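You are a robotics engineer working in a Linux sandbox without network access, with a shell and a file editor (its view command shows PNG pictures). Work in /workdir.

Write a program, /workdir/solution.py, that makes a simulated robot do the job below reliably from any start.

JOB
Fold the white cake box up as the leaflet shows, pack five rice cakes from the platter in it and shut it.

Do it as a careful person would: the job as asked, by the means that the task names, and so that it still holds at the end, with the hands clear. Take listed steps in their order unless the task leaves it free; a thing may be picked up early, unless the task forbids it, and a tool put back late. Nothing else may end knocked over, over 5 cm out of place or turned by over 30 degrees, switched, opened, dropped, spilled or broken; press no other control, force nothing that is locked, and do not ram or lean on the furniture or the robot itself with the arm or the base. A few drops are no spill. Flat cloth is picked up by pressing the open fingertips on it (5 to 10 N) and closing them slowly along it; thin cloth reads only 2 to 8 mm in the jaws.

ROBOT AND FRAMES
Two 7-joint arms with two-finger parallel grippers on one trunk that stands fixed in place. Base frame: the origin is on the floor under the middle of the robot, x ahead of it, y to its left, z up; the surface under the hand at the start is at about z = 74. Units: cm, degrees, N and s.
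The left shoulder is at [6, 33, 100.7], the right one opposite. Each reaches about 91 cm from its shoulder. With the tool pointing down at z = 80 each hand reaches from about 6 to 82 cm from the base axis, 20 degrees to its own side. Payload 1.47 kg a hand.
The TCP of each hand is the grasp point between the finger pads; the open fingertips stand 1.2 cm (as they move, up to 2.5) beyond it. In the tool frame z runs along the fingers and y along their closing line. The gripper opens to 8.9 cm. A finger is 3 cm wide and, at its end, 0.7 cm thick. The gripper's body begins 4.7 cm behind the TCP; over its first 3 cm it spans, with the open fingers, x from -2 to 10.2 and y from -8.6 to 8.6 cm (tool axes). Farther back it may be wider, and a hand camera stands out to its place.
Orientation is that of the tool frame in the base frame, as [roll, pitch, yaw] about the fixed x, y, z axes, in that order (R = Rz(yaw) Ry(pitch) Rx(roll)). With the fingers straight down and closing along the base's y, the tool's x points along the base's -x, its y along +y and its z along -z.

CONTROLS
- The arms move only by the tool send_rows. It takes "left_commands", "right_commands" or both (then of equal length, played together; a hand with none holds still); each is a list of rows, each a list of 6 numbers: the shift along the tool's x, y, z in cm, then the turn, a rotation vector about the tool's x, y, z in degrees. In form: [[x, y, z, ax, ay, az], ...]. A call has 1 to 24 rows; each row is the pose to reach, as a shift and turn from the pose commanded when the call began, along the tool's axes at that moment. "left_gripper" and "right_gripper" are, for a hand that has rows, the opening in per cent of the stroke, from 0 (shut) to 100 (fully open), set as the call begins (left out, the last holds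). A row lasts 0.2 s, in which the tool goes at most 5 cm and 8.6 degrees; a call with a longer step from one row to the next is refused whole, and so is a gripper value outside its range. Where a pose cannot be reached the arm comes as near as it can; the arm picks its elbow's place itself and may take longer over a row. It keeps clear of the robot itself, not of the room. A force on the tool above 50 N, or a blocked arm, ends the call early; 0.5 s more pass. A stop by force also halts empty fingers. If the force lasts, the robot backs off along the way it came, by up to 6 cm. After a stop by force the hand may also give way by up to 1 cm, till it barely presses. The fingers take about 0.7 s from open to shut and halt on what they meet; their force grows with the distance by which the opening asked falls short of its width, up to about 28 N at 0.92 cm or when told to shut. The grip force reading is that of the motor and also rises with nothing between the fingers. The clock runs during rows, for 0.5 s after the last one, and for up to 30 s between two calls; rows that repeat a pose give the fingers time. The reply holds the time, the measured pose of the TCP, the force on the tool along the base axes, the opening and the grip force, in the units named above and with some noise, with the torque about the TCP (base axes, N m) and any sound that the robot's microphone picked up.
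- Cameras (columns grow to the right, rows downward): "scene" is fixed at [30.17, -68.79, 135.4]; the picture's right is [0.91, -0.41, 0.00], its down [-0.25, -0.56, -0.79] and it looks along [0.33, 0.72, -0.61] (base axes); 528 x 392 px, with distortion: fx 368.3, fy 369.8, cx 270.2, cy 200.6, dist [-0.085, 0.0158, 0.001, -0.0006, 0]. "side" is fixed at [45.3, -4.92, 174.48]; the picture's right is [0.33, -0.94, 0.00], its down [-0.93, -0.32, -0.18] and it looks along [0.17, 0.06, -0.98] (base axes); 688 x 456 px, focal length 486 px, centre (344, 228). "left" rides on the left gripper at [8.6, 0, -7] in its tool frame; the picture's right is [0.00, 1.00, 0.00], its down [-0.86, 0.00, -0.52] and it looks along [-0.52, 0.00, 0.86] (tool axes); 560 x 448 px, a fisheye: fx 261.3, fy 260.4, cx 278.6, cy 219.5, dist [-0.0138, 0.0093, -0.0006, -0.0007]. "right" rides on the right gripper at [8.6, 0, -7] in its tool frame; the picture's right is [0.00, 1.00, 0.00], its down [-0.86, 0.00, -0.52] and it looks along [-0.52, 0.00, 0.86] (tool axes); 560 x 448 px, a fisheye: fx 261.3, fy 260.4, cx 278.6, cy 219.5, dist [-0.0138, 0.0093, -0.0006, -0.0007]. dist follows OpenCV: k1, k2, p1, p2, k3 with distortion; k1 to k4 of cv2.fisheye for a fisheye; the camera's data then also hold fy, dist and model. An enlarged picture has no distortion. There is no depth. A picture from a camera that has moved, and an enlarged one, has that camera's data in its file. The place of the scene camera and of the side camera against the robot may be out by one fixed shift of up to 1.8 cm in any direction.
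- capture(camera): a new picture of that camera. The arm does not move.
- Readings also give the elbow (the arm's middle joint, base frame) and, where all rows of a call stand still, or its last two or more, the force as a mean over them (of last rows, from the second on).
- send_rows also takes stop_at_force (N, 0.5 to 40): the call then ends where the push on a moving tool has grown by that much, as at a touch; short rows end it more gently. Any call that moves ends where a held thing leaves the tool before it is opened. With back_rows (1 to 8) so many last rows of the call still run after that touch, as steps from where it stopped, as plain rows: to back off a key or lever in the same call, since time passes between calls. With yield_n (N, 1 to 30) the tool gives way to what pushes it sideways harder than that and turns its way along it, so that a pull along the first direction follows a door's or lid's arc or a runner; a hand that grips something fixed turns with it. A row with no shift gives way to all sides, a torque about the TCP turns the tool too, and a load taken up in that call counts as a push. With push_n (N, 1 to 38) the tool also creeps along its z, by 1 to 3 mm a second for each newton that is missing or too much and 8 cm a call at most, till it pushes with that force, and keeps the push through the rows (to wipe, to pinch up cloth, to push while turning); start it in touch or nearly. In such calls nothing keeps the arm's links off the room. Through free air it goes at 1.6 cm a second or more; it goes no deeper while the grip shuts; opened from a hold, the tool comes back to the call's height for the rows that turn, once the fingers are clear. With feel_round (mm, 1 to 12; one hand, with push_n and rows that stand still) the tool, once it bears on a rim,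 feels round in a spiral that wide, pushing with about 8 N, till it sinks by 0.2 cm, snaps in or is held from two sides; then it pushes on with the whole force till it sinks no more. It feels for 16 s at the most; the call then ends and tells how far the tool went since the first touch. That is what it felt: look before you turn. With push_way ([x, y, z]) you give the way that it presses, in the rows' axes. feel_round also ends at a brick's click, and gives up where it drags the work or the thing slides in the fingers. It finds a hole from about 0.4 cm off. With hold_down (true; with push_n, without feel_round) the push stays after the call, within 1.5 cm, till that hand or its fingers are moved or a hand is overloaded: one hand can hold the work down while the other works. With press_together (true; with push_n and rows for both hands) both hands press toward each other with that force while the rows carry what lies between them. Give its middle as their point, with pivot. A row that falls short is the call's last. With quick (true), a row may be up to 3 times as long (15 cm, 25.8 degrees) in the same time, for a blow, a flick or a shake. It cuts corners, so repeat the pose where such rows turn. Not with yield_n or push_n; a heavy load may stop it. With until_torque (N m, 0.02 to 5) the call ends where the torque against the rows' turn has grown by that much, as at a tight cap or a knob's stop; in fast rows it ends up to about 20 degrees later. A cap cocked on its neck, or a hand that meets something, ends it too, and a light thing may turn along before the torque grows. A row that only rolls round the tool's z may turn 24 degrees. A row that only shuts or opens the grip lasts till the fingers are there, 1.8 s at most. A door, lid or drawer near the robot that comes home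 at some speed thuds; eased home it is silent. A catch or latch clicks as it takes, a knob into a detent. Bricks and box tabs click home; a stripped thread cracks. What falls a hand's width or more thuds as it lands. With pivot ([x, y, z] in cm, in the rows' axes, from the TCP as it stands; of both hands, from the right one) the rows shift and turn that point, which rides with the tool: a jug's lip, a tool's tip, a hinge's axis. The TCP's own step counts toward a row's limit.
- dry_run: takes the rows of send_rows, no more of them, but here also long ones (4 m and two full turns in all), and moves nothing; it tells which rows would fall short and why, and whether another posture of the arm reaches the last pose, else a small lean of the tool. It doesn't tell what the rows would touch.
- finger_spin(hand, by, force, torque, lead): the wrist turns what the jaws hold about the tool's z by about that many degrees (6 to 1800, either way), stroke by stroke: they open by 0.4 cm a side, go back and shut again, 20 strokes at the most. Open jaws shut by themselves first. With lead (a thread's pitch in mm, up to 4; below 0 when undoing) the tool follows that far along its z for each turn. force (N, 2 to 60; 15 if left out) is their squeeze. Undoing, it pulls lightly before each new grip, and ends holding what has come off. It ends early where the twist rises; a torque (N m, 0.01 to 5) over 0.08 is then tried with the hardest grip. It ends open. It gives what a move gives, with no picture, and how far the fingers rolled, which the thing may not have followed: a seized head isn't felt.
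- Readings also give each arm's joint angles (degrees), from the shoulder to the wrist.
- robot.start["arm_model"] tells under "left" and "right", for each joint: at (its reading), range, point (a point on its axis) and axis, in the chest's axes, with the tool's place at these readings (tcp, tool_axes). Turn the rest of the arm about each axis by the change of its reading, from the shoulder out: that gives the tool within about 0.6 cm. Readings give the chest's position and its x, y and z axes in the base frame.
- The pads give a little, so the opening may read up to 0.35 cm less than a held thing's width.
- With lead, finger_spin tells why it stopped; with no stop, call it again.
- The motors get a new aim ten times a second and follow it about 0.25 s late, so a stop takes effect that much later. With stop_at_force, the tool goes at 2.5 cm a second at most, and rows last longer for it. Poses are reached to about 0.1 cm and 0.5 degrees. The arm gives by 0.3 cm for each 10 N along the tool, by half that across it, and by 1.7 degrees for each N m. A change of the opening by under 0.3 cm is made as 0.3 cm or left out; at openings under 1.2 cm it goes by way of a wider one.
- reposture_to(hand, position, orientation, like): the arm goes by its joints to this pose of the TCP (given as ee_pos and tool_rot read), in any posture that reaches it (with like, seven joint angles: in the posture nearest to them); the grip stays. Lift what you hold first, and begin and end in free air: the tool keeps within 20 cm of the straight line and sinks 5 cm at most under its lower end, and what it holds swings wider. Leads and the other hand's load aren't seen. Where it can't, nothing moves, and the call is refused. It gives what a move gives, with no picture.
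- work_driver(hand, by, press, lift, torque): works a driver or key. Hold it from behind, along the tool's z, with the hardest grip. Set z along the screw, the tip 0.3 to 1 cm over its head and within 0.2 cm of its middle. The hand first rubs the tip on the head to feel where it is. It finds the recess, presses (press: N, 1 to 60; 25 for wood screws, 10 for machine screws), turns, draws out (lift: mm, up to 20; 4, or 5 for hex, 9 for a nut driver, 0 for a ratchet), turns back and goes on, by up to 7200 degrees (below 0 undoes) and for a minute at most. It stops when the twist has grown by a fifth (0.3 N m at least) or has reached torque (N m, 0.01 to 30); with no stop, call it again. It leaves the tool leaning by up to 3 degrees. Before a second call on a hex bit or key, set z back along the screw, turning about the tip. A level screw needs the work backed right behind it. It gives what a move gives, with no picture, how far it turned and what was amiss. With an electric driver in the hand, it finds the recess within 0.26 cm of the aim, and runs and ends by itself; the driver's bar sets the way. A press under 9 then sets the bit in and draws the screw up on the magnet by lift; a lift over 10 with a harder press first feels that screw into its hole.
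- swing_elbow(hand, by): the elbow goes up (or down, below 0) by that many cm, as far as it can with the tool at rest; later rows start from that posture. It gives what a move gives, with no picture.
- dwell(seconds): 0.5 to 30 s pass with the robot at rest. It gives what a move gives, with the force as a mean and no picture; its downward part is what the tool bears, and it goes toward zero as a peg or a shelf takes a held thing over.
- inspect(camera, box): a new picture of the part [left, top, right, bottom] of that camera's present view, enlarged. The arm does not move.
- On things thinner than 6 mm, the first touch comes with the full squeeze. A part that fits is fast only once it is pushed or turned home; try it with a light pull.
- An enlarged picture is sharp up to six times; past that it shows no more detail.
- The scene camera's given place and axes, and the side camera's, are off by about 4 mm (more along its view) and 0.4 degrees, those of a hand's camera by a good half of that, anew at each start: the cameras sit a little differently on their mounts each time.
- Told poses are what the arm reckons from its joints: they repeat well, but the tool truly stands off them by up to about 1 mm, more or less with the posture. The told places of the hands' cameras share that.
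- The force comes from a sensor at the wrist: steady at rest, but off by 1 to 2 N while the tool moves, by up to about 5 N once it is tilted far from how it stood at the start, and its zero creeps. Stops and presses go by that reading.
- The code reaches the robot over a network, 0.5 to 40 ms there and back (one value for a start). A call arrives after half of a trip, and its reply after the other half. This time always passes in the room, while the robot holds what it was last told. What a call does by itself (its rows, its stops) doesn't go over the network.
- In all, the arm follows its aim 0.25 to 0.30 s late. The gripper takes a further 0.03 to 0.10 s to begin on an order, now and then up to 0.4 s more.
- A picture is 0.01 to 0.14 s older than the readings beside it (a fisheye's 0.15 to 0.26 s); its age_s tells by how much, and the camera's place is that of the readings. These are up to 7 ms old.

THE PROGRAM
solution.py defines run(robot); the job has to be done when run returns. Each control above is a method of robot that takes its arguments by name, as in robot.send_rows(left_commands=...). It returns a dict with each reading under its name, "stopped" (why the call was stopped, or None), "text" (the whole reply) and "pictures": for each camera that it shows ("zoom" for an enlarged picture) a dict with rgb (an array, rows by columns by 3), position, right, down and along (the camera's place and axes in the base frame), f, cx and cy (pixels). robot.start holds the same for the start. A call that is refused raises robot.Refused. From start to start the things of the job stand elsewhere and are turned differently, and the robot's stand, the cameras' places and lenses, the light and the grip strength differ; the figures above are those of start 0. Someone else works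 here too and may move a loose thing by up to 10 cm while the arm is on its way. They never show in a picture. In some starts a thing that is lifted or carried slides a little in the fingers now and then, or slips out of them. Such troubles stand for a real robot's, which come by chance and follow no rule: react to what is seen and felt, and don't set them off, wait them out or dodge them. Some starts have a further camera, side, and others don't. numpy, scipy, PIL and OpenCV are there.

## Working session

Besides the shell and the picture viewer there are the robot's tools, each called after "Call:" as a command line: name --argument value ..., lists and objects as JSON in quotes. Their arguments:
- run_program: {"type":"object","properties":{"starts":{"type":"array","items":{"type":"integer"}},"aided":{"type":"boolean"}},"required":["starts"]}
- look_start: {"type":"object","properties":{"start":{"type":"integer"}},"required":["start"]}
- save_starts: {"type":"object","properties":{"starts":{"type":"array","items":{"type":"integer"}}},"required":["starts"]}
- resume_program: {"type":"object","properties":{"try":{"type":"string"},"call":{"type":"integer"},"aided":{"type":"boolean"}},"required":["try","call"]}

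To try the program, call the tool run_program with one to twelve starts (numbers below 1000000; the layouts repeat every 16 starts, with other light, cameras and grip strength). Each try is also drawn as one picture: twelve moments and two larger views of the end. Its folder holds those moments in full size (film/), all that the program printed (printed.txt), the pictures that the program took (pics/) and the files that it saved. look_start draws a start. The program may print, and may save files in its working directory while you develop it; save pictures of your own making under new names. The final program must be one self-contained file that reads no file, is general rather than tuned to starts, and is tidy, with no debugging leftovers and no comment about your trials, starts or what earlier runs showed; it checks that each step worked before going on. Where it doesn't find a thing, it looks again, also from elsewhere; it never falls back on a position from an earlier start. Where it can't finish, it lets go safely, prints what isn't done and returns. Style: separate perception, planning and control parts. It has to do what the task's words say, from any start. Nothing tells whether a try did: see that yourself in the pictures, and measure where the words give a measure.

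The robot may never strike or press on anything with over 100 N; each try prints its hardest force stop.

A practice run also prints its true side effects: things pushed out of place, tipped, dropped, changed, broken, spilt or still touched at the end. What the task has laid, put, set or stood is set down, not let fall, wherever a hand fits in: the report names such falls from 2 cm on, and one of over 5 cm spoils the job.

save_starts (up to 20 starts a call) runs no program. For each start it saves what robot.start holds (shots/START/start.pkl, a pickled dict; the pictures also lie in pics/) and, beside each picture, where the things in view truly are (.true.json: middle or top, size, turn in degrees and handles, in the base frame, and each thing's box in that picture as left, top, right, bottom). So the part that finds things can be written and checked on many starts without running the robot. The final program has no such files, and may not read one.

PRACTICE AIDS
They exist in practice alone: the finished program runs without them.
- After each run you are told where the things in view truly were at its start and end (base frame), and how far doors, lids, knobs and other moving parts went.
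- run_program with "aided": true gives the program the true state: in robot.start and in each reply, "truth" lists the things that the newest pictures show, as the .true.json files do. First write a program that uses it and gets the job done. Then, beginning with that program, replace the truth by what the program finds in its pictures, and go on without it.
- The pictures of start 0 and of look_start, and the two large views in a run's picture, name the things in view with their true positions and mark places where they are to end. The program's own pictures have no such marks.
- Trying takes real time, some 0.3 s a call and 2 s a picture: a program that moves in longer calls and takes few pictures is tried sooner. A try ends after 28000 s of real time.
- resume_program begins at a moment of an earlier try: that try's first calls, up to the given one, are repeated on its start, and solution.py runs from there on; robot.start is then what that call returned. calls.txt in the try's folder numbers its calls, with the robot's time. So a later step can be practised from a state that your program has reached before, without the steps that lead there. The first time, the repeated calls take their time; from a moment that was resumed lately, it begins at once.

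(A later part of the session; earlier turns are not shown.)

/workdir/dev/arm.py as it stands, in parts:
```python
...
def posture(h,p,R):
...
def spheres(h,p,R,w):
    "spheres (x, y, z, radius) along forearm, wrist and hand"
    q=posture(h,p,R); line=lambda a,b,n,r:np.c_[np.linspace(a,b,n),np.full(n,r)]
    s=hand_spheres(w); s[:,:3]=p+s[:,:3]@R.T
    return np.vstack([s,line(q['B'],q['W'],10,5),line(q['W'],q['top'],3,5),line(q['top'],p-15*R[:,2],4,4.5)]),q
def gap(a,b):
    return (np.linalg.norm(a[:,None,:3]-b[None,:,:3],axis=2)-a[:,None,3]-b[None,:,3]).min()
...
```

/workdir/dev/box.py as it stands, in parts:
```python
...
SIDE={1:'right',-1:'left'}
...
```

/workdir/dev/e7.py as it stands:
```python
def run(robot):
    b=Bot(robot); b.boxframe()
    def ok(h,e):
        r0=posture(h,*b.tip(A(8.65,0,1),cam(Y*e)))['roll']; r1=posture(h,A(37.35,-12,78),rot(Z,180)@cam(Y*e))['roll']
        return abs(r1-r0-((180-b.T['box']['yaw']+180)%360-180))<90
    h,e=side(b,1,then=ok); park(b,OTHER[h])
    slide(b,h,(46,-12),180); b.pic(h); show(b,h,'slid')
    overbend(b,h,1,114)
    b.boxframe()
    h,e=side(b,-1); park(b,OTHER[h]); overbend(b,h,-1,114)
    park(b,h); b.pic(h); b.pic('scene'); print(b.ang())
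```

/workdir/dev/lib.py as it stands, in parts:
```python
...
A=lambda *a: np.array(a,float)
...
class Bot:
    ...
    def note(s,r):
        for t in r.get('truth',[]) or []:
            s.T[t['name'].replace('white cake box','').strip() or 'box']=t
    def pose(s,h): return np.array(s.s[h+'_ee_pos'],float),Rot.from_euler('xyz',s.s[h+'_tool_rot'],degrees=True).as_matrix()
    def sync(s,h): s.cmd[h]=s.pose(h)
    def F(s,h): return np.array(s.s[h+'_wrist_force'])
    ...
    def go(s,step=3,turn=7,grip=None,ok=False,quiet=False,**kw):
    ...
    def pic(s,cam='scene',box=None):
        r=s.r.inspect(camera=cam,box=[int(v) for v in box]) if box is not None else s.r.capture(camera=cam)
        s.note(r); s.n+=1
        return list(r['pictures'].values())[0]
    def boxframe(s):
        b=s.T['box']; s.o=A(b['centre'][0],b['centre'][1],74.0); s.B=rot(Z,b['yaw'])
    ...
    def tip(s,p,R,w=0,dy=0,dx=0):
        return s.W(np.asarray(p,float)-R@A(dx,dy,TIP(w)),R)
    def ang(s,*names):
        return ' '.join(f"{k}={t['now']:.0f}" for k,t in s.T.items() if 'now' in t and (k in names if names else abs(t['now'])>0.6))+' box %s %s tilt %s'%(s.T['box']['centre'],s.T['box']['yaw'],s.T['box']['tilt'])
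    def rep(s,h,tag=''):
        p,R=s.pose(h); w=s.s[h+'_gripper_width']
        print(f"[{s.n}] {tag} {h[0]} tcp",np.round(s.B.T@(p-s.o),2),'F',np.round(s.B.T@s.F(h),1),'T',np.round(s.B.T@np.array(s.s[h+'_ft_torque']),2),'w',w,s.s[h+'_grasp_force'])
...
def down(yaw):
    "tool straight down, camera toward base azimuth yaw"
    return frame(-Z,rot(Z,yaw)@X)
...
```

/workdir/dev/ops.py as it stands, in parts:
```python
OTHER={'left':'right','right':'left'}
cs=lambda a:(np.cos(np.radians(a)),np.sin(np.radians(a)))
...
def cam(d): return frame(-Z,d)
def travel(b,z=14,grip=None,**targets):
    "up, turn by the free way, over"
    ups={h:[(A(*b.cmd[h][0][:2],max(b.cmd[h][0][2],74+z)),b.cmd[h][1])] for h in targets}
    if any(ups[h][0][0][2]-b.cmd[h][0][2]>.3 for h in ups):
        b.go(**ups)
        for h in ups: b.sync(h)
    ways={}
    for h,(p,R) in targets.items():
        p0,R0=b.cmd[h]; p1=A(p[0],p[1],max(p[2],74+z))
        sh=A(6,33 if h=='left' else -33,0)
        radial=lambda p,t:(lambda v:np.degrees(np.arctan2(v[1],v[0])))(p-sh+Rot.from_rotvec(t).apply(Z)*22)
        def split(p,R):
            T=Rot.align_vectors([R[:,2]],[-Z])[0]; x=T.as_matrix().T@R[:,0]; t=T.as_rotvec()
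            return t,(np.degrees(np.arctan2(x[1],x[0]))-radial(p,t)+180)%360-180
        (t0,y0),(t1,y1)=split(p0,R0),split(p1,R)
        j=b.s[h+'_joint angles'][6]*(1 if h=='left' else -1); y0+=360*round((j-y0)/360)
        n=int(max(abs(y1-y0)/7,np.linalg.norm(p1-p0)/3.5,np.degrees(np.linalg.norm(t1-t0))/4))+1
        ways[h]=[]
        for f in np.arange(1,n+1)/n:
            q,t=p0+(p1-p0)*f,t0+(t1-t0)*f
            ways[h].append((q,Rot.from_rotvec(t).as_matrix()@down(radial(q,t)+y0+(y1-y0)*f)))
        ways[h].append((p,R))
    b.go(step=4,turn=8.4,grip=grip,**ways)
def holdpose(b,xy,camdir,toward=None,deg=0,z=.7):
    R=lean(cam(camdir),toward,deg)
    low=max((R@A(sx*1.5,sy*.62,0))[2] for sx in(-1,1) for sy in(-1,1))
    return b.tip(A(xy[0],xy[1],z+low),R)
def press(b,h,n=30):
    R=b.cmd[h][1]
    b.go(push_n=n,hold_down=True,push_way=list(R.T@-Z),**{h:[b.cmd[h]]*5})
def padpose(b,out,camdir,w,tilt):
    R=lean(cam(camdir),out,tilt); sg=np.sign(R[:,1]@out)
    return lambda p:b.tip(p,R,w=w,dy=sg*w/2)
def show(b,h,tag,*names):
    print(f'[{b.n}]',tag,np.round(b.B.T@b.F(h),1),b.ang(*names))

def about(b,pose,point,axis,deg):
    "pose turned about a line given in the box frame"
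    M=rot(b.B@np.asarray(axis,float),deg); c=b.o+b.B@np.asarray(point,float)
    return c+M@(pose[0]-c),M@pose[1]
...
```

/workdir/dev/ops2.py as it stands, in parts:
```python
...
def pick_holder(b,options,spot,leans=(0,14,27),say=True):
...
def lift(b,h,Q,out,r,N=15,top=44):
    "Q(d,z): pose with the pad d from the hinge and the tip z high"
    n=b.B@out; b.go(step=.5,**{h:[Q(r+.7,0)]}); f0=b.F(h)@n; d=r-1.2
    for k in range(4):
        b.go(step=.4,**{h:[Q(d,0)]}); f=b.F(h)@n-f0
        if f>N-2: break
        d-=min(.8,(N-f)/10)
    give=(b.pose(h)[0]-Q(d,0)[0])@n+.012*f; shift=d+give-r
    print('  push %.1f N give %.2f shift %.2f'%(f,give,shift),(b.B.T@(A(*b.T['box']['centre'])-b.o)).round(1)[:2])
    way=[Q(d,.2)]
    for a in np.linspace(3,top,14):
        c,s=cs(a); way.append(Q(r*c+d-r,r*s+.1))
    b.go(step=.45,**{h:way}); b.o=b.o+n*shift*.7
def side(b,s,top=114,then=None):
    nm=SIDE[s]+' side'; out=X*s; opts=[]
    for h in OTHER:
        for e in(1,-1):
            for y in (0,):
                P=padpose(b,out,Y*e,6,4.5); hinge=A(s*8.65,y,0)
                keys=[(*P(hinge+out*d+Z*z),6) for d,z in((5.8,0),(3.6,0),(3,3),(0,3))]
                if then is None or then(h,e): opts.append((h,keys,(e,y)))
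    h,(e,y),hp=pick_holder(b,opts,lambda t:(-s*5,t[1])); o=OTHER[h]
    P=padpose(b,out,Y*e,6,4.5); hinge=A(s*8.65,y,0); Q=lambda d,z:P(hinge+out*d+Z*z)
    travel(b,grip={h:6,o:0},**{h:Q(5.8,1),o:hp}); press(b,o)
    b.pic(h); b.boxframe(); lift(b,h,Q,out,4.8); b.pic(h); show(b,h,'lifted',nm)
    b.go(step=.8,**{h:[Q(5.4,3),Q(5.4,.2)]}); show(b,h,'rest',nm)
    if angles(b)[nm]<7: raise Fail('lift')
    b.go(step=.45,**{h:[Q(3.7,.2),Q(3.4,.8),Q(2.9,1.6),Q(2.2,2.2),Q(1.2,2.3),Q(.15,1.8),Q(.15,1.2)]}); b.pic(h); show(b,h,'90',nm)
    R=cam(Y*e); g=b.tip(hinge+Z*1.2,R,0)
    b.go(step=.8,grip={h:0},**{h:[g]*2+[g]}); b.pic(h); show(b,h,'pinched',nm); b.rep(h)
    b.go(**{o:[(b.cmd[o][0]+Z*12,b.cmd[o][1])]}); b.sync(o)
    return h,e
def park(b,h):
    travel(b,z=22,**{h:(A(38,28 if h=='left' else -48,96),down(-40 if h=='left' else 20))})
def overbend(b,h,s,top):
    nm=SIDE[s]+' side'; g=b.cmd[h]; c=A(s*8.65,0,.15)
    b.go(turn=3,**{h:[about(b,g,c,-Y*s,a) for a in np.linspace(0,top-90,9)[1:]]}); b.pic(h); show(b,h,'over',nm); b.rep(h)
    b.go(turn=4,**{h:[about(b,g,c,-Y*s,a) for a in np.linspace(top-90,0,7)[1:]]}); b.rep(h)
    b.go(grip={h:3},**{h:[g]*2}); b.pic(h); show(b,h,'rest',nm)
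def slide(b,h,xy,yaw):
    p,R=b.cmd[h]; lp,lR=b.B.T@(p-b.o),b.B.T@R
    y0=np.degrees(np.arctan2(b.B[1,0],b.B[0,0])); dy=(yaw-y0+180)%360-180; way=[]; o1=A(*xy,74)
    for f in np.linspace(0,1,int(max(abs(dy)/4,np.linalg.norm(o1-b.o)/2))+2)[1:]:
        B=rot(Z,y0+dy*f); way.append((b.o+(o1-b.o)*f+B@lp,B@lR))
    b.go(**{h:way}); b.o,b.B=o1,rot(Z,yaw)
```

Call:
resume_program --try "025_start7" --call 16

```text
start 7: the program crashed; ended at 53 s after 10 calls; force stops 0; side effects: cake box right side is still touched; picture: runs/026_start7/film.png
truly, at the start (base frame, cm): white cake box middle [56.7, -8.0, 74.1], turned -169.0 degrees; rice cake middle [51.6, 15.8, 76.1], turned -143.0 degrees; white cake box inside top [56.7, -8.1, 74.3], turned -169.0 degrees; rice cake middle [47.1, 22.6, 76.1], turned 150.0 degrees; rice cake middle [52.2, 28.9, 76.1], turned 83.0 degrees; rice cake middle [59.8, 26.1, 76.1], turned 16.0 degrees; rice cake middle [59.4, 18.0, 76.1], turned -76.0 degrees; platter middle [54.0, 22.3, 74.5], turned -164.0 degrees; white cake box right side middle [45.8, -10.0, 74.1], turned to -0.0 degrees (shut 90.0, open 0.0); white cake box right front ear middle [43.8, 0.6, 74.1], turned to -0.0 degrees (shut 90.0, open 0.0); white cake box inner wall middle [53.7, 7.8, 74.1], turned to -0.0 degrees (shut 90.0, open 0.0); white cake box right back ear middle [47.8, -20.3, 74.1], turned to 0.0 degrees (shut 90.0, open 0.0); white cake box wall top middle [54.2, 5.1, 74.1], turned to -0.0 degrees (shut 90.0, open 0.0); white cake box front wall middle [54.7, 2.4, 74.1], turned to -0.0 degrees (shut 90.0, open 0.0); white cake box back wall middle [58.6, -18.4, 74.1], turned to -0.0 degrees (shut 90.0, open 0.0);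 white cake box right lid wing middle [50.7, -30.4, 74.1], turned to 0.0 degrees (shut 90.0, open 0.0)
truly, at the end (base frame, cm): white cake box middle [57.3, -8.2, 74.2], turned -169.0 degrees; rice cake middle [51.6, 15.8, 76.1], turned -143.0 degrees; white cake box inside top [57.4, -8.3, 74.4], turned -169.0 degrees; rice cake middle [47.1, 22.6, 76.1], turned 150.0 degrees; rice cake middle [52.2, 28.9, 76.1], turned 83.0 degrees; rice cake middle [59.8, 26.1, 76.1], turned 16.0 degrees; rice cake middle [59.4, 18.0, 76.1], turned -76.0 degrees; white cake box right side middle [48.8, -9.8, 76.7], turned to 89.0 degrees (shut 90.0, open 0.0); white cake box right front ear middle [46.8, 0.7, 76.7], turned to 0.0 degrees (shut 90.0, open 0.0); white cake box right back ear middle [50.8, -20.1, 76.7], turned to 0.0 degrees (shut 90.0, open 0.0); white cake box front wall middle [55.3, 2.2, 74.2], turned to 0.1 degrees (shut 90.0, open 0.0); white cake box back wall middle [59.4, -18.5, 74.2], turned to 0.0 degrees (shut 90.0, open 0.0); white cake box wall top middle [54.8, 4.9, 74.2], turned to -0.0 degrees (shut 90.0, open 0.0); white cake box inner wall middle [54.3, 7.6, 74.3], turned to -0.0 degrees (shut 90.0, open 0.0); white cake box left side middle [68.2, -6.0, 74.2], turned to 0.8 degrees (shut 90.0, open 0.0); white cake box right lid wing middle [51.5, -30.6, 74.3], turned to 0.0 degrees (shut 90.0, open 0.0)
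truly, parts that move: white cake box right side turns from 90 (shut) to 0 (open) degrees: -0 at the start, -0 to 89 on the way, 89 at the end; white cake box right front ear turns from 90 (shut) to 0 (open) degrees: -0 at the start, -0 to -0 on the way, 0 at the end; white cake box inner wall turns from 90 (shut) to 0 (open) degrees: -0 at the start, -0 to -0 on the way, -0 at the end; white cake box right back ear turns from 90 (shut) to 0 (open) degrees: 0 at the start, 0 to 0.1 on the way, 0 at the end; white cake box wall top turns from 90 (shut) to 0 (open) degrees: -0 at the start, -0 to -0 on the way, -0 at the end; white cake box front wall turns from 90 (shut) to 0 (open) degrees: -0 at the start, -0 to 0.1 on the way, 0.1 at the end; white cake box back wall turns from 90 (shut) to 0 (open) degrees: -0 at the start, -0 to 0.3 on the way, 0 at the end; white cake box right lid wing turns from 90 (shut) to 0 (open) degrees: 0 at the start, 0 to 0 on the way, 0 at the end
start [61.98, -6.53, 96.09] elbow [31.8, 23.38, 112.1] [ 28.8  19.7 114.5] [10.8, 62.3, 60.6, 39.9, -37.0, 91.7, 56.8]
swung [61.95, -6.57, 96.11] elbow [29.49, 20.8, 114.41] [ 28.8  19.7 114.5] [24.5, 52.7, 15.0, 41.5, 2.0, 86.7, 44.7]
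['clock: 31.6', 'left hand out of reach, approached as far as the arm can: row 1']
a [48.0, 22.07, 96.01] elbow [7.68, 31.61, 130.4] [  8.   32.5 130.4] [-1.8, -6.5, 15.7, 125.1, 2.2, 61.1, -47.3]
b [38.03, 28.08, 95.99] elbow [-3.71, 31.21, 128.8] [ -3.2  34.4 129. ] [-4.5, -29.2, 11.8, 145.0, 6.5, 63.7, -37.1]
c [55.0, -0.18, 90.21] elbow [23.2, 26.51, 124.09] [ 20.7  23.1 124.6] [13.5, 28.8, 25.4, 91.9, -13.4, 62.3, 2.4]
d [45.04, 25.02, 96.09] elbow [4.11, 31.4, 130.41] [  4.5  33.3 130.4] [-5.3, -13.8, 15.7, 132.0, 4.4, 61.1, -32.5]
e [55.0, 0.01, 90.02] elbow [20.91, 29.52, 126.2] [ 19.1  26.1 126.5] [4.4, 21.5, 25.9, 108.2, 19.3, 42.1, 54.3]
f [45.0, 19.95, 96.04] elbow [5.2, 31.11, 130.4] [  5.8  33.1 130.5] [-3.7, -11.3, 21.0, 129.4, 4.7, 61.3, -25.4]
  !9 left hand out of reach, approached as far as the arm can: row 7 (row 7: the arm would meet the other arm; short by 2.0 cm and 5.0 degrees)
Traceback (most recent call last):
  File "solution.py", line 270, in run
    travel(b,z=20,left=(A(55,0,90),lean(down(-90),X,-25))); el('g')
    ~~~~~~^^^^^^^^^^^^^^^^^^^^^^^^^^^^^^^^^^^^^^^^^^^^^^^^
  File "solution.py", line 170, in travel
    b.go(step=4,turn=8.4,grip=grip,**ways)
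    ~~~~^^^^^^^^^^^^^^^^^^^^^^^^^^^^^^^^^^
  File "solution.py", line 52, in go
    if not ok and not ('stop_at_force' in kw and not short): raise Fail(s.s['stopped'] or 'short')
                                                             ^^^^^^^^^^^^^^^^^^^^^^^^^^^^^^^^^^^^^
<run_path>.Fail: short
```

```bash
cd /workdir; python3 - <<'E'
s=open('dev/ops.py').read()
s=s.replace("    ways={}\n    for h,(p,R) in targets.items():","    for h in targets: elbow(b,h)\n    ways={}\n    for h,(p,R) in targets.items():")
s=s.replace("    b.go(step=4,turn=8.4,grip=grip,**ways)\n","    b.go(step=4,turn=8.4,grip=grip,**ways)\n")
s+='''
def elbow(b,h):
    E=posture(h,*b.cmd[h])['E']; e=np.array(b.s[h+'_elbow'])
    if np.linalg.norm(E-e)>2.5 and E[2]-e[2]>.3:
        b.s=b.r.swing_elbow(hand=h,by=float(max(1,E[2]-e[2]))); b.n+=1; b.sync(h)
        print('  swing',h,e,'->',b.s[h+'_elbow'],E.round(1))
'''
open('dev/ops.py','w').write(s)
s=open('dev/ops2.py').read()
s=s.replace("A(38,28 if h=='left' else -48,96),down(-40 if h=='left' else 20)","A(48,18,96) if h=='left' else A(42,-48,96),down(-40 if h=='left' else 20)")
open('dev/ops2.py','w').write(s)
E
dev/mk dev/arm.py dev/box.py dev/ops.py dev/ops2.py dev/e7.py
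```

```text
(no output)
```

Call:
run_program --starts '[7]' --aided true

```text
start 7: the program crashed; ended at 24 s after 13 calls; force stops 0; side effects: cake box is still touched; cake box right side is still touched; picture: runs/027_start7/film.png
truly, at the start (base frame, cm): white cake box middle [56.7, -8.0, 74.1], turned -169.0 degrees; rice cake middle [51.6, 15.8, 76.1], turned -143.0 degrees; white cake box inside top [56.7, -8.1, 74.3], turned -169.0 degrees; rice cake middle [47.1, 22.6, 76.1], turned 150.0 degrees; rice cake middle [52.2, 28.9, 76.1], turned 83.0 degrees; rice cake middle [59.8, 26.1, 76.1], turned 16.0 degrees; rice cake middle [59.4, 18.0, 76.1], turned -76.0 degrees; platter middle [54.0, 22.3, 74.5], turned -164.0 degrees; white cake box right side middle [45.8, -10.0, 74.1], turned to -0.0 degrees (shut 90.0, open 0.0); white cake box right front ear middle [43.8, 0.6, 74.1], turned to -0.0 degrees (shut 90.0, open 0.0); white cake box inner wall middle [53.7, 7.8, 74.1], turned to -0.0 degrees (shut 90.0, open 0.0); white cake box right back ear middle [47.8, -20.3, 74.1], turned to 0.0 degrees (shut 90.0, open 0.0); white cake box wall top middle [54.2, 5.1, 74.1], turned to -0.0 degrees (shut 90.0, open 0.0); white cake box front wall middle [54.7, 2.4, 74.1], turned to -0.0 degrees (shut 90.0, open 0.0); white cake box back wall middle [58.6, -18.4, 74.1], turned to -0.0 degrees (shut 90.0, open 0.0); white cake box right lid wing middle [50.7, -30.4, 74.1], turned to 0.0 degrees (shut 90.0, open 0.0)
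truly, at the end (base frame, cm): white cake box middle [57.1, -8.2, 74.1], turned -170.0 degrees; rice cake middle [51.6, 15.8, 76.1], turned -143.0 degrees; white cake box inside top [57.1, -8.4, 74.3], turned -170.0 degrees; rice cake middle [47.1, 22.6, 76.1], turned 150.0 degrees; rice cake middle [52.2, 28.9, 76.1], turned 83.0 degrees; rice cake middle [59.8, 26.1, 76.1], turned 16.0 degrees; rice cake middle [59.4, 18.0, 76.1], turned -76.0 degrees; white cake box right side middle [46.2, -10.3, 74.1], turned to -0.0 degrees (shut 90.0, open 0.0); white cake box left side middle [68.0, -6.2, 74.1], turned to 0.1 degrees (shut 90.0, open 0.0); white cake box right back ear middle [48.2, -20.6, 74.2], turned to 0.1 degrees (shut 90.0, open 0.0); white cake box right front ear middle [44.3, 0.3, 74.2], turned to 0.0 degrees (shut 90.0, open 0.0); white cake box front wall middle [55.2, 2.2, 74.2], turned to 0.0 degrees (shut 90.0, open 0.0); white cake box left front ear middle [66.0, 4.3, 74.2], turned to 0.0 degrees (shut 90.0, open 0.0); white cake box back wall middle [59.0, -18.6, 74.1], turned to 0.1 degrees (shut 90.0, open 0.0); white cake box left back ear middle [69.9, -16.6, 74.1], turned to 0.1 degrees (shut 90.0, open 0.0); white cake box wall top middle [54.7, 4.9, 74.2], turned to -0.0 degrees (shut 90.0, open 0.0)
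truly, parts that move: white cake box right side turns from 90 (shut) to 0 (open) degrees: -0 at the start, -0 to -0 on the way, -0 at the end; white cake box right front ear turns from 90 (shut) to 0 (open) degrees: -0 at the start, -0 to -0 on the way, 0 at the end; white cake box inner wall turns from 90 (shut) to 0 (open) degrees: -0 at the start, -0 to -0 on the way, -0 at the end; white cake box right back ear turns from 90 (shut) to 0 (open) degrees: 0 at the start, 0 to 0.1 on the way, 0.1 at the end; white cake box wall top turns from 90 (shut) to 0 (open) degrees: -0 at the start, -0 to -0 on the way, -0 at the end; white cake box front wall turns from 90 (shut) to 0 (open) degrees: -0 at the start, -0 to -0 on the way, 0 at the end; white cake box back wall turns from 90 (shut) to 0 (open) degrees: -0 at the start, -0 to 0.1 on the way, 0.1 at the end; white cake box right lid wing turns from 90 (shut) to 0 (open) degrees: 0 at the start, 0 to 0 on the way, 0 at the end
plan 1.5 right (1, 0) (14, 225, 180)
  swing left [  3.7   19.31 127.  ] -> [2.28, 27.92, 129.81] [  2.2  33.1 130.2]
  push 3.3 N give 0.95 shift -3.45 [-0.1  0. ]
[12] lifted [ 4.5 -0.3 -4.2] right side=0 box [57.1, -8.2, 74.1] -170.0 tilt 0
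[13] rest [ 0.7 -0.   1.8] right side=-0 box [57.1, -8.2, 74.1] -170.0 tilt 0
Traceback (most recent call last):
  File "solution.py", line 270, in run
    h,e=side(b,1,then=ok); park(b,OTHER[h])
        ~~~~^^^^^^^^^^^^^
  File "solution.py", line 246, in side
    if angles(b)[nm]<7: raise Fail('lift')
                        ^^^^^^^^^^^^^^^^^^
<run_path>.Fail: lift
```

```bash
cd /workdir; python3 - <<'E'
s=open('dev/ops2.py').read()
old=s[s.index("    n=b.B@out; b.go(step=.5"):s.index("        if f>N-2: break")]
new='''    n=b.B@out; b.go(step=.5,**{h:[Q(r+.7,.5)]}); F0=b.F(h); z=-.1
    for k in range(5):
        b.go(step=.3,**{h:[Q(r+.7,z)]}); fz=(b.F(h)-F0)[2]
        if fz>2: break
        z-=.1
    print('  seat z %.2f F %.1f err %.2f'%(z,fz,(b.pose(h)[0]-Q(r+.7,0)[0])[2]))
    d=r-1.2; f0=F0@n
    for k in range(3):
        b.go(step=.4,**{h:[Q(d,z)]}); f=b.F(h)@n-f0
'''
s=s.replace(old,new).replace("give=(b.pose(h)[0]-Q(d,0)[0])","give=(b.pose(h)[0]-Q(d,z)[0])").replace("        d-=min(.8,(N-f)/10)","        if k<2: d-=min(.8,(N-f)/10)")
open('dev/ops2.py','w').write(s)
E
dev/mk dev/arm.py dev/box.py dev/ops.py dev/ops2.py dev/e7.py
```

```text
(no output)
```

Call:
run_program --starts '[7]' --aided true

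```text
start 7: the program crashed; ended at 50 s after 30 calls; force stops 0; side effects: none; picture: runs/028_start7/film.png
truly, at the start (base frame, cm): white cake box middle [56.7, -8.0, 74.1], turned -169.0 degrees; rice cake middle [51.6, 15.8, 76.1], turned -143.0 degrees; white cake box inside top [56.7, -8.1, 74.3], turned -169.0 degrees; rice cake middle [47.1, 22.6, 76.1], turned 150.0 degrees; rice cake middle [52.2, 28.9, 76.1], turned 83.0 degrees; rice cake middle [59.8, 26.1, 76.1], turned 16.0 degrees; rice cake middle [59.4, 18.0, 76.1], turned -76.0 degrees; platter middle [54.0, 22.3, 74.5], turned -164.0 degrees; white cake box right side middle [45.8, -10.0, 74.1], turned to -0.0 degrees (shut 90.0, open 0.0); white cake box right front ear middle [43.8, 0.6, 74.1], turned to -0.0 degrees (shut 90.0, open 0.0); white cake box inner wall middle [53.7, 7.8, 74.1], turned to -0.0 degrees (shut 90.0, open 0.0); white cake box right back ear middle [47.8, -20.3, 74.1], turned to 0.0 degrees (shut 90.0, open 0.0); white cake box wall top middle [54.2, 5.1, 74.1], turned to -0.0 degrees (shut 90.0, open 0.0); white cake box front wall middle [54.7, 2.4, 74.1], turned to -0.0 degrees (shut 90.0, open 0.0); white cake box back wall middle [58.6, -18.4, 74.1], turned to -0.0 degrees (shut 90.0, open 0.0); white cake box right lid wing middle [50.7, -30.4, 74.1], turned to 0.0 degrees (shut 90.0, open 0.0)
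truly, at the end (base frame, cm): white cake box middle [47.1, -12.2, 74.2], turned 179.0 degrees; rice cake middle [51.6, 15.8, 76.1], turned -143.0 degrees; white cake box inside top [47.1, -12.4, 74.3], turned 179.0 degrees; rice cake middle [47.1, 22.6, 76.1], turned 150.0 degrees; rice cake middle [52.2, 28.9, 76.1], turned 83.0 degrees; rice cake middle [59.8, 26.1, 76.1], turned 16.0 degrees; rice cake middle [59.4, 18.0, 76.1], turned -76.0 degrees; white cake box left side middle [58.2, -12.4, 74.2], turned to 0.7 degrees (shut 90.0, open 0.0); white cake box left back ear middle [58.0, -22.9, 74.2], turned to 0.1 degrees (shut 90.0, open 0.0); white cake box left front ear middle [58.4, -1.6, 74.2], turned to 0.2 degrees (shut 90.0, open 0.0); white cake box right front ear middle [37.3, -1.3, 76.2], turned to 0.0 degrees (shut 90.0, open 0.0); white cake box front wall middle [47.3, -1.6, 74.2], turned to 0.2 degrees (shut 90.0, open 0.0); white cake box right side middle [37.2, -12.0, 76.2], turned to 56.7 degrees (shut 90.0, open 0.0); white cake box back wall middle [46.9, -22.8, 74.2], turned to -0.0 degrees (shut 90.0, open 0.0); white cake box wall top middle [47.4, 1.1, 74.2], turned to -0.0 degrees (shut 90.0, open 0.0); white cake box inner wall middle [47.4, 3.8, 74.2], turned to -0.0 degrees (shut 90.0, open 0.0)
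truly, parts that move: white cake box right side turns from 90 (shut) to 0 (open) degrees: -0 at the start, -0 to 113 on the way, 56.7 at the end; white cake box right front ear turns from 90 (shut) to 0 (open) degrees: -0 at the start, -0 to 0.1 on the way, 0 at the end; white cake box inner wall turns from 90 (shut) to 0 (open) degrees: -0 at the start, -0 to -0 on the way, -0 at the end; white cake box right back ear turns from 90 (shut) to 0 (open) degrees: 0 at the start, 0 to 0.1 on the way, 0.1 at the end; white cake box wall top turns from 90 (shut) to 0 (open) degrees: -0 at the start, -0 to -0 on the way, -0 at the end; white cake box front wall turns from 90 (shut) to 0 (open) degrees: -0 at the start, -0 to 0.3 on the way, 0.2 at the end; white cake box back wall turns from 90 (shut) to 0 (open) degrees: -0 at the start, -0.2 to 0.2 on the way, -0 at the end; white cake box right lid wing turns from 90 (shut) to 0 (open) degrees: 0 at the start, 0 to 0 on the way, 0 at the end
plan 1.5 right (1, 0) (14, 225, 180)
  swing left [  3.7   19.31 127.  ] -> [2.28, 28.22, 129.81] [  2.2  33.1 130.2]
  seat z -0.20 F 3.8 err -0.01
  push 15.1 N give 0.97 shift -0.52 [-0.4  0.2]
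[12] lifted [10.   2.4  4. ] right side=46 box [57.6, -8.3, 74.1] -170.0 tilt 0
[13] rest [ 0.1 -0.2  0.1] right side=18 box [57.6, -8.3, 74.1] -170.0 tilt 0
[15] 90 [ 2.9 -0.2  1.6] right side=81 box [57.6, -8.3, 74.1] -170.0 tilt 0
[17] pinched [-5.4 -0.4  0. ] right side=88 box [57.8, -8.3, 74.2] -169.0 tilt 0
[17]  r tcp [8.31 0.1  3.71] F [-5.4 -0.4  0. ] T [-0.04  0.29 -0.06] w 0.33 24.5
  swing left [ 30.8   22.7  113.61] -> [30.8, 22.62, 113.6] [ 28.6  19.7 114.7]
[23] slid [0.2 0.1 0.5] right side=89 box [46.0, -12.1, 74.2] -180.0 tilt 0
[25] over [0.1 0.5 0.9] right side=113 box [46.1, -12.2, 74.2] 180.0 tilt 0
[25]  r tcp [ 7.2  -0.02  3.41] F [0.1 0.5 0.9] T [-0.02  0.08 -0.06] w 0.29 25.1
[26]  r tcp [ 8.67 -0.03  3.67] F [-0.3  0.2  0.2] T [-0.    0.09 -0.01] w 0.29 25.2
[28] rest [ 0.1 -0.1  0.1] right side=61 box [46.9, -12.2, 74.2] 179.0 tilt 0
plan 3.3 right (1, 0) (27, 45, 30)
  !30 left hand out of reach, approached as far as the arm can: row 16 (row 16: the arm would meet the other arm; short by 0.9 cm and 3.0 degrees)
Traceback (most recent call last):
  File "solution.py", line 280, in run
    h,e=side(b,-1); park(b,OTHER[h]); overbend(b,h,-1,114)
        ~~~~^^^^^^
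  File "solution.py", line 249, in side
    travel(b,grip={h:6,o:0},**{h:Q(5.8,1),o:hp}); press(b,o)
    ~~~~~~^^^^^^^^^^^^^^^^^^^^^^^^^^^^^^^^^^^^^^
  File "solution.py", line 171, in travel
    b.go(step=4,turn=8.4,grip=grip,**ways)
    ~~~~^^^^^^^^^^^^^^^^^^^^^^^^^^^^^^^^^^
  File "solution.py", line 52, in go
    if not ok and not ('stop_at_force' in kw and not short): raise Fail(s.s['stopped'] or 'short')
                                                             ^^^^^^^^^^^^^^^^^^^^^^^^^^^^^^^^^^^^^
<run_path>.Fail: short
```

```bash
cd /workdir; cat > dev/e10.py <<'E'
def run(robot):
    b=Bot(robot); b.boxframe(); nm='right side'; h,o='right','left'; out=X
    P=padpose(b,out,Y,6,4.5); hinge=A(8.65,0,0); Q=lambda d,z:P(hinge+out*d+Z*z)
    travel(b,grip={h:6,o:0},**{h:Q(5.8,1),o:holdpose(b,(-6,0),Y,-X,28)}); press(b,o)
    b.pic(h); b.boxframe(); lift(b,h,Q,out,4.8); b.pic(h); show(b,h,'lifted',nm)
    b.go(step=.8,**{h:[Q(5.4,3),Q(5.4,.2)]}); show(b,h,'rest',nm)
    b.go(step=.45,**{h:[Q(3.7,.2),Q(3.4,.8),Q(2.9,1.6),Q(2.2,2.2),Q(1.2,2.3)]}); show(b,h,'up',nm)
    b.go(step=.8,**{h:[Q(5.4,2.3)]}); show(b,h,'rest',nm); b.pic(h); b.boxframe()
    P=padpose(b,out,Y,0,0)
    b.go(**{h:[Q(6,6)]}); b.go(grip={h:0},**{h:[Q(6.5,6),Q(6.5,1.5)]})
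    def arc(a):
        c,s=cs(a); return Q(3.6*c+.62+.15*s if a<170 else 3.6*c+.62,max(1.5 if a<90 else 0,3.6*s+.15-.15*c))
    def fold(top,wait=0):
        b.go(step=.7,**{h:[arc(a) for a in np.linspace(40,top,12)]}); f=b.B.T@b.F(h); a1=b.T[nm]['now']; f2=f
        if wait: b.s=robot.dwell(seconds=wait); f2=b.B.T@b.F(h)
        b.go(step=1,**{h:[arc(a) for a in np.linspace(top,40,8)]+[Q(6.5,1.5)]}); a2=b.T[nm]['now']; b.pic(h)
        print(top,'wait',wait,'peak',a1,f.round(1),f2.round(1),'rest',a2,b.T[nm]['now'])
    for top,wait in[(90,0),(90,0),(90,0),(90,20),(120,0),(140,0),(160,0),(170,0),(178,0),(178,0),(178,10),(185,0)]: fold(top,wait)
    for k in range(2): b.s=robot.dwell(seconds=30); b.pic(h); show(b,h,'later',nm)
E
dev/mk dev/arm.py dev/box.py dev/ops.py dev/ops2.py dev/e10.py
```

```text
(no output)
```

Call:
run_program --starts '[2]' --aided true

```text
start 2: the program ran to its end; ended at 223 s after 63 calls; force stops 0; side effects: cake box is still touched; picture: runs/029_start2/film.png
truly, at the start (base frame, cm): white cake box middle [42.6, 0.2, 74.1], turned -85.0 degrees; rice cake middle [50.0, 35.7, 76.1], turned 47.0 degrees; white cake box inside top [42.7, 0.2, 74.3], turned -85.0 degrees; rice cake middle [42.2, 33.6, 76.1], turned 114.0 degrees; rice cake middle [54.5, 29.0, 76.1], turned -20.0 degrees; rice cake middle [41.8, 25.5, 76.1], turned -179.0 degrees; rice cake middle [49.4, 22.6, 76.1], turned -112.0 degrees; white cake box back wall middle [53.1, 1.1, 74.1], turned to 0.0 degrees (shut 90.0, open 0.0); white cake box right side middle [43.5, -10.9, 74.1], turned to -0.0 degrees (shut 90.0, open 0.0); white cake box right back ear middle [54.0, -9.9, 74.1], turned to 0.0 degrees (shut 90.0, open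 0.0); white cake box left side middle [41.6, 11.2, 74.1], turned to -0.0 degrees (shut 90.0, open 0.0); white cake box front wall middle [32.0, -0.8, 74.1], turned to -0.0 degrees (shut 90.0, open 0.0); white cake box left back ear middle [52.1, 12.1, 74.1], turned to 0.0 degrees (shut 90.0, open 0.0); white cake box wall top middle [29.3, -1.0, 74.1], turned to -0.0 degrees (shut 90.0, open 0.0); white cake box right front ear middle [32.8, -11.8, 74.1], turned to -0.0 degrees (shut 90.0, open 0.0); white cake box lid middle [63.1, 2.0, 74.1], turned to 0.0 degrees (shut 90.0, open 0.0)
truly, at the end (base frame, cm): white cake box middle [43.1, 0.0, 74.1], turned -85.0 degrees; rice cake middle [50.0, 35.7, 76.1], turned 47.0 degrees; white cake box inside top [43.2, 0.1, 74.3], turned -85.0 degrees; rice cake middle [42.2, 33.6, 76.1], turned 114.0 degrees; rice cake middle [54.5, 29.0, 76.1], turned -20.0 degrees; rice cake middle [41.8, 25.5, 76.1], turned -179.0 degrees; rice cake middle [49.4, 22.6, 76.1], turned -112.0 degrees; white cake box left side middle [42.0, 11.1, 74.2], turned to 0.2 degrees (shut 90.0, open 0.0); white cake box right side middle [43.8, -8.3, 76.6], turned to 96.4 degrees (shut 90.0, open 0.0); white cake box right front ear middle [34.2, -11.3, 76.8], turned to -45.0 degrees (shut 90.0, open 0.0); white cake box right back ear middle [53.7, -9.3, 76.7], turned to -45.1 degrees (shut 90.0, open 0.0); white cake box left back ear middle [52.5, 12.0, 74.2], turned to 0.1 degrees (shut 90.0, open 0.0); white cake box left front ear middle [31.3, 10.1, 74.2], turned to 0.0 degrees (shut 90.0, open 0.0); white cake box back wall middle [53.6, 1.0, 74.1], turned to 0.1 degrees (shut 90.0, open 0.0); white cake box front wall middle [32.5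, -0.9, 74.2], turned to 0.1 degrees (shut 90.0, open 0.0); white cake box wall top middle [29.8, -1.2, 74.2], turned to -0.0 degrees (shut 90.0, open 0.0)
truly, parts that move: white cake box back wall turns from 90 (shut) to 0 (open) degrees: 0 at the start, 0 to 0.1 on the way, 0.1 at the end; white cake box right side turns from 90 (shut) to 0 (open) degrees: -0 at the start, -0 to 161.5 on the way, 96.4 at the end; white cake box right back ear turns from 90 (shut) to 0 (open) degrees: 0 at the start, -78.9 to 0 on the way, -45.1 at the end; white cake box left side turns from 90 (shut) to 0 (open) degrees: -0 at the start, -0 to 0.2 on the way, 0.2 at the end; white cake box front wall turns from 90 (shut) to 0 (open) degrees: -0 at the start, -0 to 0.1 on the way, 0.1 at the end; white cake box left back ear turns from 90 (shut) to 0 (open) degrees: 0 at the start, 0 to 0.1 on the way, 0.1 at the end; white cake box wall top turns from 90 (shut) to 0 (open) degrees: -0 at the start, -0 to -0 on the way, -0 at the end; white cake box right front ear turns from 90 (shut) to 0 (open) degrees: -0 at the start, -78.9 to -0 on the way, -45 at the end
  swing left [  0.5   25.8  129.11] -> [0.5, 25.8, 129.11] [ -1.3  31.2 129.5]
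  seat z -0.10 F 2.7 err -0.01
  push 14.6 N give 1.12 shift -0.08 [0.  0.1]
[10] lifted [10.3 -0.8  5.6] right side=50 box [42.7, 0.1, 74.1] -85.0 tilt 0
[11] rest [-0.1 -0.1  0.2] right side=21 box [42.7, 0.1, 74.1] -85.0 tilt 0
[12] up [ 4.7 -0.6  2.1] right side=71 box [42.7, 0.1, 74.1] -85.0 tilt 0
[13] rest [-0.2 -0.1  0.2] right side=33 box [42.7, 0.1, 74.1] -85.0 tilt 0
90 wait 0 peak 95.4 [ 2.8 -0.8  6.6] [ 2.8 -0.8  6.6] rest 35.7 35.7
90 wait 0 peak 96.6 [ 3.4  0.1 -1.7] [ 3.4  0.1 -1.7] rest 50.1 50.1
90 wait 0 peak 97.1 [ 3.5 -0.2 -1.7] [ 3.5 -0.2 -1.7] rest 52.0 52.0
90 wait 20 peak 97.1 [ 3.2 -0.2 -1.5] [ 3.2  0.4 -1.4] rest 56.8 56.8
120 wait 0 peak 121.4 [ 3.6 -1.2  0.5] [ 3.6 -1.2  0.5] rest 62.7 62.7
140 wait 0 peak 135.6 [ 5.2 -0.9  2. ] [ 5.2 -0.9  2. ] rest 69.4 69.4
160 wait 0 peak 144.2 [11.3 -5.9 15.3] [11.3 -5.9 15.3] rest 76.4 76.4
170 wait 0 peak 150.6 [11.3 -6.8 21.4] [11.3 -6.8 21.4] rest 83.5 83.5
178 wait 0 peak 160.7 [ 8.1 -7.4 20. ] [ 8.1 -7.4 20. ] rest 88.8 88.8
178 wait 0 peak 160.7 [ 7.6 -7.5 20. ] [ 7.6 -7.5 20. ] rest 91.5 91.5
178 wait 10 peak 160.8 [ 7.3 -7.3 20.6] [ 7.6 -6.6 20.4] rest 96.3 96.3
185 wait 0 peak 161.5 [ 10.6 -11.3  29.3] [ 10.6 -11.3  29.3] rest 96.4 96.4
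[58] later [ 0.1 -0.1  0.3] right side=96 box [43.0, 0.1, 74.1] -85.0 tilt 0
[59] later [-0.  -0.2  0.3] right side=96 box [43.1, 0.0, 74.1] -85.0 tilt 0
```

```bash
cd /workdir; python3 - <<'E'
s=open('dev/ops.py').read()
s=s.replace("    b.go(step=4,turn=8.4,grip=grip,**ways)\n",'''    if len(ways)==2:
        def worst(order):
            cur={h:b.cmd[h] for h in OTHER}; m=99
            for h in order:
                S=spheres(OTHER[h],*cur[OTHER[h]],6)[0]
                m=min([m]+[gap(spheres(h,*q,6)[0],S) for q in ways[h][:-1:2]]); cur[h]=ways[h][-1]
            return m
        for h in max((('left','right'),('right','left')),key=worst): b.go(step=4,turn=8.4,grip=grip,**{h:ways[h]})
    else: b.go(step=4,turn=8.4,grip=grip,**ways)
''')
s=s.replace("        print('  swing',h,e,'->',b.s[h+'_elbow'],E.round(1))\n","")
s+='''
def wait(b,t): b.s=b.r.dwell(seconds=t); b.n+=1; b.note(b.s)
'''
open('dev/ops.py','w').write(s)
s=open('dev/ops2.py').read()
s=s.replace("Q(.15,1.8),Q(.15,1.2)]}); b.pic(h); show(b,h,'90',nm)","Q(.15,1.8)]})").replace("g=b.tip(hinge+Z*1.2,R,0)","g=b.tip(hinge+Z*1.9,R,0)").replace("; b.pic(h); show(b,h,'pinched',nm); b.rep(h)","")
s=s.replace("    print('  seat","    if 0: print('  seat").replace("lift(b,h,Q,out,4.8); b.pic(h); show(b,h,'lifted',nm)","lift(b,h,Q,out,4.8); b.pic(h)")
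old=s[s.index('def overbend'):s.index('def slide')]
new='''def overbend(b,h,s,top):
    nm=SIDE[s]+' side'; g=b.cmd[h]; c=A(s*8.65,0,.15)
    b.go(turn=4,**{h:[about(b,g,c,-Y*s,a) for a in np.linspace(0,top-90,13)[1:]]}); wait(b,9); b.pic(h); show(b,h,'over')
    b.go(turn=6,**{h:[about(b,g,c,-Y*s,a) for a in np.linspace(top-90,-9,11)[1:]]})
    b.go(grip={h:3},**{h:[b.cmd[h]]*2}); b.pic(h); show(b,h,'rest')
def ear_keys(b,s,e,c,w=4.2):
    R=cam(Y*c); L=5.95 if e<0 else 5.45
    K=lambda u,v,w=w:b.tip(A(s*(u-w/2),e*v,2),R,w)
    return K,[K(16,12.3),K(10.1,12.3),K(10.1,8),K(8.85,6.5),K(8.85,8.3-L*.8)]
def ears(b,e,alpha=148):
    opts=[]
    for h in OTHER:
        for c in(1,-1): opts.append((h,[(*k,4.2) for s in(1,-1) for k in ear_keys(b,s,e,c)[1]],c))
    h,c,hp=pick_holder(b,opts,(0,-e*5.5),leans=(0,14,27)); o=OTHER[h]
    travel(b,z=10,grip={h:4.2,o:0},**{h:b.tip(A(0,e*13,8),cam(Y*c)),o:hp}); press(b,o,20)
    for s in(1,-1):
        nm=SIDE[s]+(' back' if e>0 else ' front')+' ear'; L=5.95 if e<0 else 5.45
        b.pic(h); b.boxframe(); K,keys=ear_keys(b,s,e,c)
        travel(b,z=10,grip={h:4.2},**{h:keys[0]})
        b.go(step=.9,**{h:keys[1:]}); w=.45+L*cs(alpha)[1]
        b.go(grip={h:w},**{h:[K(8.85,8.3-L*.8,w)]*2}); wait(b,9); b.pic(h); show(b,h,'over',nm,SIDE[s]+' side')
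        p,R=b.cmd[h]; b.go(step=1,**{h:[(p+Z*5,R)]}); b.pic(h); show(b,h,'rest',nm,SIDE[s]+' side')
'''
s=s.replace(old,new)
open('dev/ops2.py','w').write(s)
s=open('dev/e7.py').read()
s=s.replace('114','138').replace("    park(b,h); b.pic(h); b.pic('scene'); print(b.ang())","    b.boxframe(); ears(b,-1); ears(b,1)\n    park(b,'right'); park(b,'left'); b.pic('left'); b.pic('scene'); print(b.n,b.ang())")
open('dev/e7.py','w').write(s)
E
dev/mk dev/arm.py dev/box.py dev/ops.py dev/ops2.py dev/e7.py
```

```text
(no output)
```

Call:
run_program --starts '[7]' --aided true

```text
start 7: the program ran to its end; ended at 235 s after 103 calls; force stops 0; side effects: none; picture: runs/030_start7/film.png
truly, at the start (base frame, cm): white cake box middle [56.7, -8.0, 74.1], turned -169.0 degrees; rice cake middle [51.6, 15.8, 76.1], turned -143.0 degrees; white cake box inside top [56.7, -8.1, 74.3], turned -169.0 degrees; rice cake middle [47.1, 22.6, 76.1], turned 150.0 degrees; rice cake middle [52.2, 28.9, 76.1], turned 83.0 degrees; rice cake middle [59.8, 26.1, 76.1], turned 16.0 degrees; rice cake middle [59.4, 18.0, 76.1], turned -76.0 degrees; platter middle [54.0, 22.3, 74.5], turned -164.0 degrees; white cake box right side middle [45.8, -10.0, 74.1], turned to -0.0 degrees (shut 90.0, open 0.0); white cake box right front ear middle [43.8, 0.6, 74.1], turned to -0.0 degrees (shut 90.0, open 0.0); white cake box inner wall middle [53.7, 7.8, 74.1], turned to -0.0 degrees (shut 90.0, open 0.0); white cake box right back ear middle [47.8, -20.3, 74.1], turned to 0.0 degrees (shut 90.0, open 0.0); white cake box wall top middle [54.2, 5.1, 74.1], turned to -0.0 degrees (shut 90.0, open 0.0); white cake box front wall middle [54.7, 2.4, 74.1],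 turned to -0.0 degrees (shut 90.0, open 0.0); white cake box back wall middle [58.6, -18.4, 74.1], turned to -0.0 degrees (shut 90.0, open 0.0); white cake box right lid wing middle [50.7, -30.4, 74.1], turned to 0.0 degrees (shut 90.0, open 0.0)
truly, at the end (base frame, cm): white cake box middle [46.4, -12.8, 74.2], turned -180.0 degrees; rice cake middle [51.6, 15.8, 76.1], turned -143.0 degrees; white cake box inside top [46.4, -13.0, 74.3], turned -180.0 degrees; rice cake middle [47.1, 22.6, 76.1], turned 150.0 degrees; rice cake middle [52.2, 28.9, 76.1], turned 83.0 degrees; rice cake middle [59.8, 26.1, 76.1], turned 16.0 degrees; rice cake middle [59.4, 18.0, 76.1], turned -76.0 degrees; platter middle [54.0, 22.3, 74.5], turned -164.0 degrees; white cake box lid flap middle [46.5, -43.0, 74.2], turned to 0.0 degrees (shut 90.0, open 0.0); white cake box inner wall middle [46.4, 3.2, 74.2], turned to -0.0 degrees (shut 90.0, open 0.0); white cake box lid middle [46.5, -33.4, 74.1], turned to 0.0 degrees (shut 90.0, open 0.0); white cake box right lid wing middle [36.4, -33.8, 74.2], turned to 0.0 degrees (shut 90.0, open 0.0); white cake box wall top middle [46.4, 0.5, 74.2], turned to -0.0 degrees (shut 90.0, open 0.0); white cake box front wall middle [46.4, -2.2, 74.2], turned to 0.2 degrees (shut 90.0, open 0.0); white cake box left lid wing middle [56.5, -33.7, 74.2], turned to 0.7 degrees (shut 90.0, open 0.0); white cake box left front ear middle [52.5, -4.8, 76.9], turned to 86.6 degrees (shut 90.0, open 0.0)
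truly, parts that move: white cake box right side turns from 90 (shut) to 0 (open) degrees: -0 at the start, -0 to 136.5 on the way, 81 at the end; white cake box right front ear turns from 90 (shut) to 0 (open) degrees: -0 at the start, -2.8 to 147.7 on the way, 87.7 at the end; white cake box inner wall turns from 90 (shut) to 0 (open) degrees: -0 at the start, -0 to -0 on the way, -0 at the end; white cake box right back ear turns from 90 (shut) to 0 (open) degrees: 0 at the start, -2.9 to 147.6 on the way, 87.6 at the end; white cake box wall top turns from 90 (shut) to 0 (open) degrees: -0 at the start, -0 to -0 on the way, -0 at the end; white cake box front wall turns from 90 (shut) to 0 (open) degrees: -0 at the start, -0 to 0.2 on the way, 0.2 at the end; white cake box back wall turns from 90 (shut) to 0 (open) degrees: -0 at the start, -0 to 0.4 on the way, -0 at the end; white cake box right lid wing turns from 90 (shut) to 0 (open) degrees: 0 at the start, 0 to 0 on the way, 0 at the end
plan 1.5 right (1, 0) (14, 225, 180)
  push 14.4 N give 0.96 shift -0.56 [-0.4  0.1]
[15] rest [ 0.1 -0.1  0.1] right side=18 box [57.6, -8.3, 74.1] -170.0 tilt 0
[23] slid [-0.2  0.1  0.3] right side=89 left side=1 box [46.0, -12.2, 74.3] -180.0 tilt 1
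[26] over [-0.6  0.6  0.9] right side=136 right front ear=-3 right back ear=-3 left side=1 box [46.2, -12.3, 74.2] 180.0 tilt 1
[29] rest [-0.1  0.1  0. ] right side=80 right front ear=-1 right back ear=-1 left side=1 box [46.0, -12.2, 74.2] 180.0 tilt 0
plan 3.2 right (1, 0) (27, 315, 0)
  push 14.6 N give 1.09 shift -0.11 [0.1 0.2]
[41] rest [-0.2  0.1  0. ] left side=22 box [46.0, -12.6, 74.1] 180.0 tilt 0
[50] over [ 0.8 -0.6  7. ] right side=80 right front ear=-1 right back ear=-1 left side=138 left front ear=-5 left back ear=-5 left lid wing=1 box [46.4, -12.6, 74.1] -180.0 tilt 0
[53] rest [-0.1  0.1  0. ] right side=80 right front ear=-1 right back ear=-1 left side=81 left front ear=-1 left back ear=-1 left lid wing=1 box [46.1, -12.7, 74.2] -180.0 tilt 0
plan 2.9 left -1 (27, 90, 180)
[64] over [-0.8  0.4  0.3] right side=89 right front ear=148 box [46.3, -12.6, 74.1] -180.0 tilt 0
[66] rest [ 0.   0.1 -0.3] right side=81 right front ear=88 box [46.4, -12.6, 74.1] -180.0 tilt 0
[73] over [-1.  -0.3  0.5] left side=88 left front ear=147 box [46.4, -12.6, 74.1] -180.0 tilt 0
[75] rest [-0.4 -0.2  0.2] left side=82 left front ear=87 box [46.4, -12.6, 74.1] -180.0 tilt 0
plan 3.4 right 1 (27, 270, 180)
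[85] over [-0.4  0.   0.5] right side=88 right back ear=148 box [46.4, -12.8, 74.1] -180.0 tilt 0
[87] rest [-0.3 -0.1 -0.1] right side=81 right back ear=88 box [46.5, -12.8, 74.1] -180.0 tilt 0
[94] over [-1.5  1.1  0.1] left side=89 left back ear=147 box [46.5, -12.9, 74.1] -180.0 tilt 0
[96] rest [-0.2  0.1 -0.1] left side=82 left back ear=88 box [46.5, -12.9, 74.1] -180.0 tilt 0
103 right side=81 right front ear=88 right back ear=88 left side=82 left front ear=87 left back ear=88 left lid wing=1 box [46.4, -12.8, 74.2] -180.0 tilt 0
```

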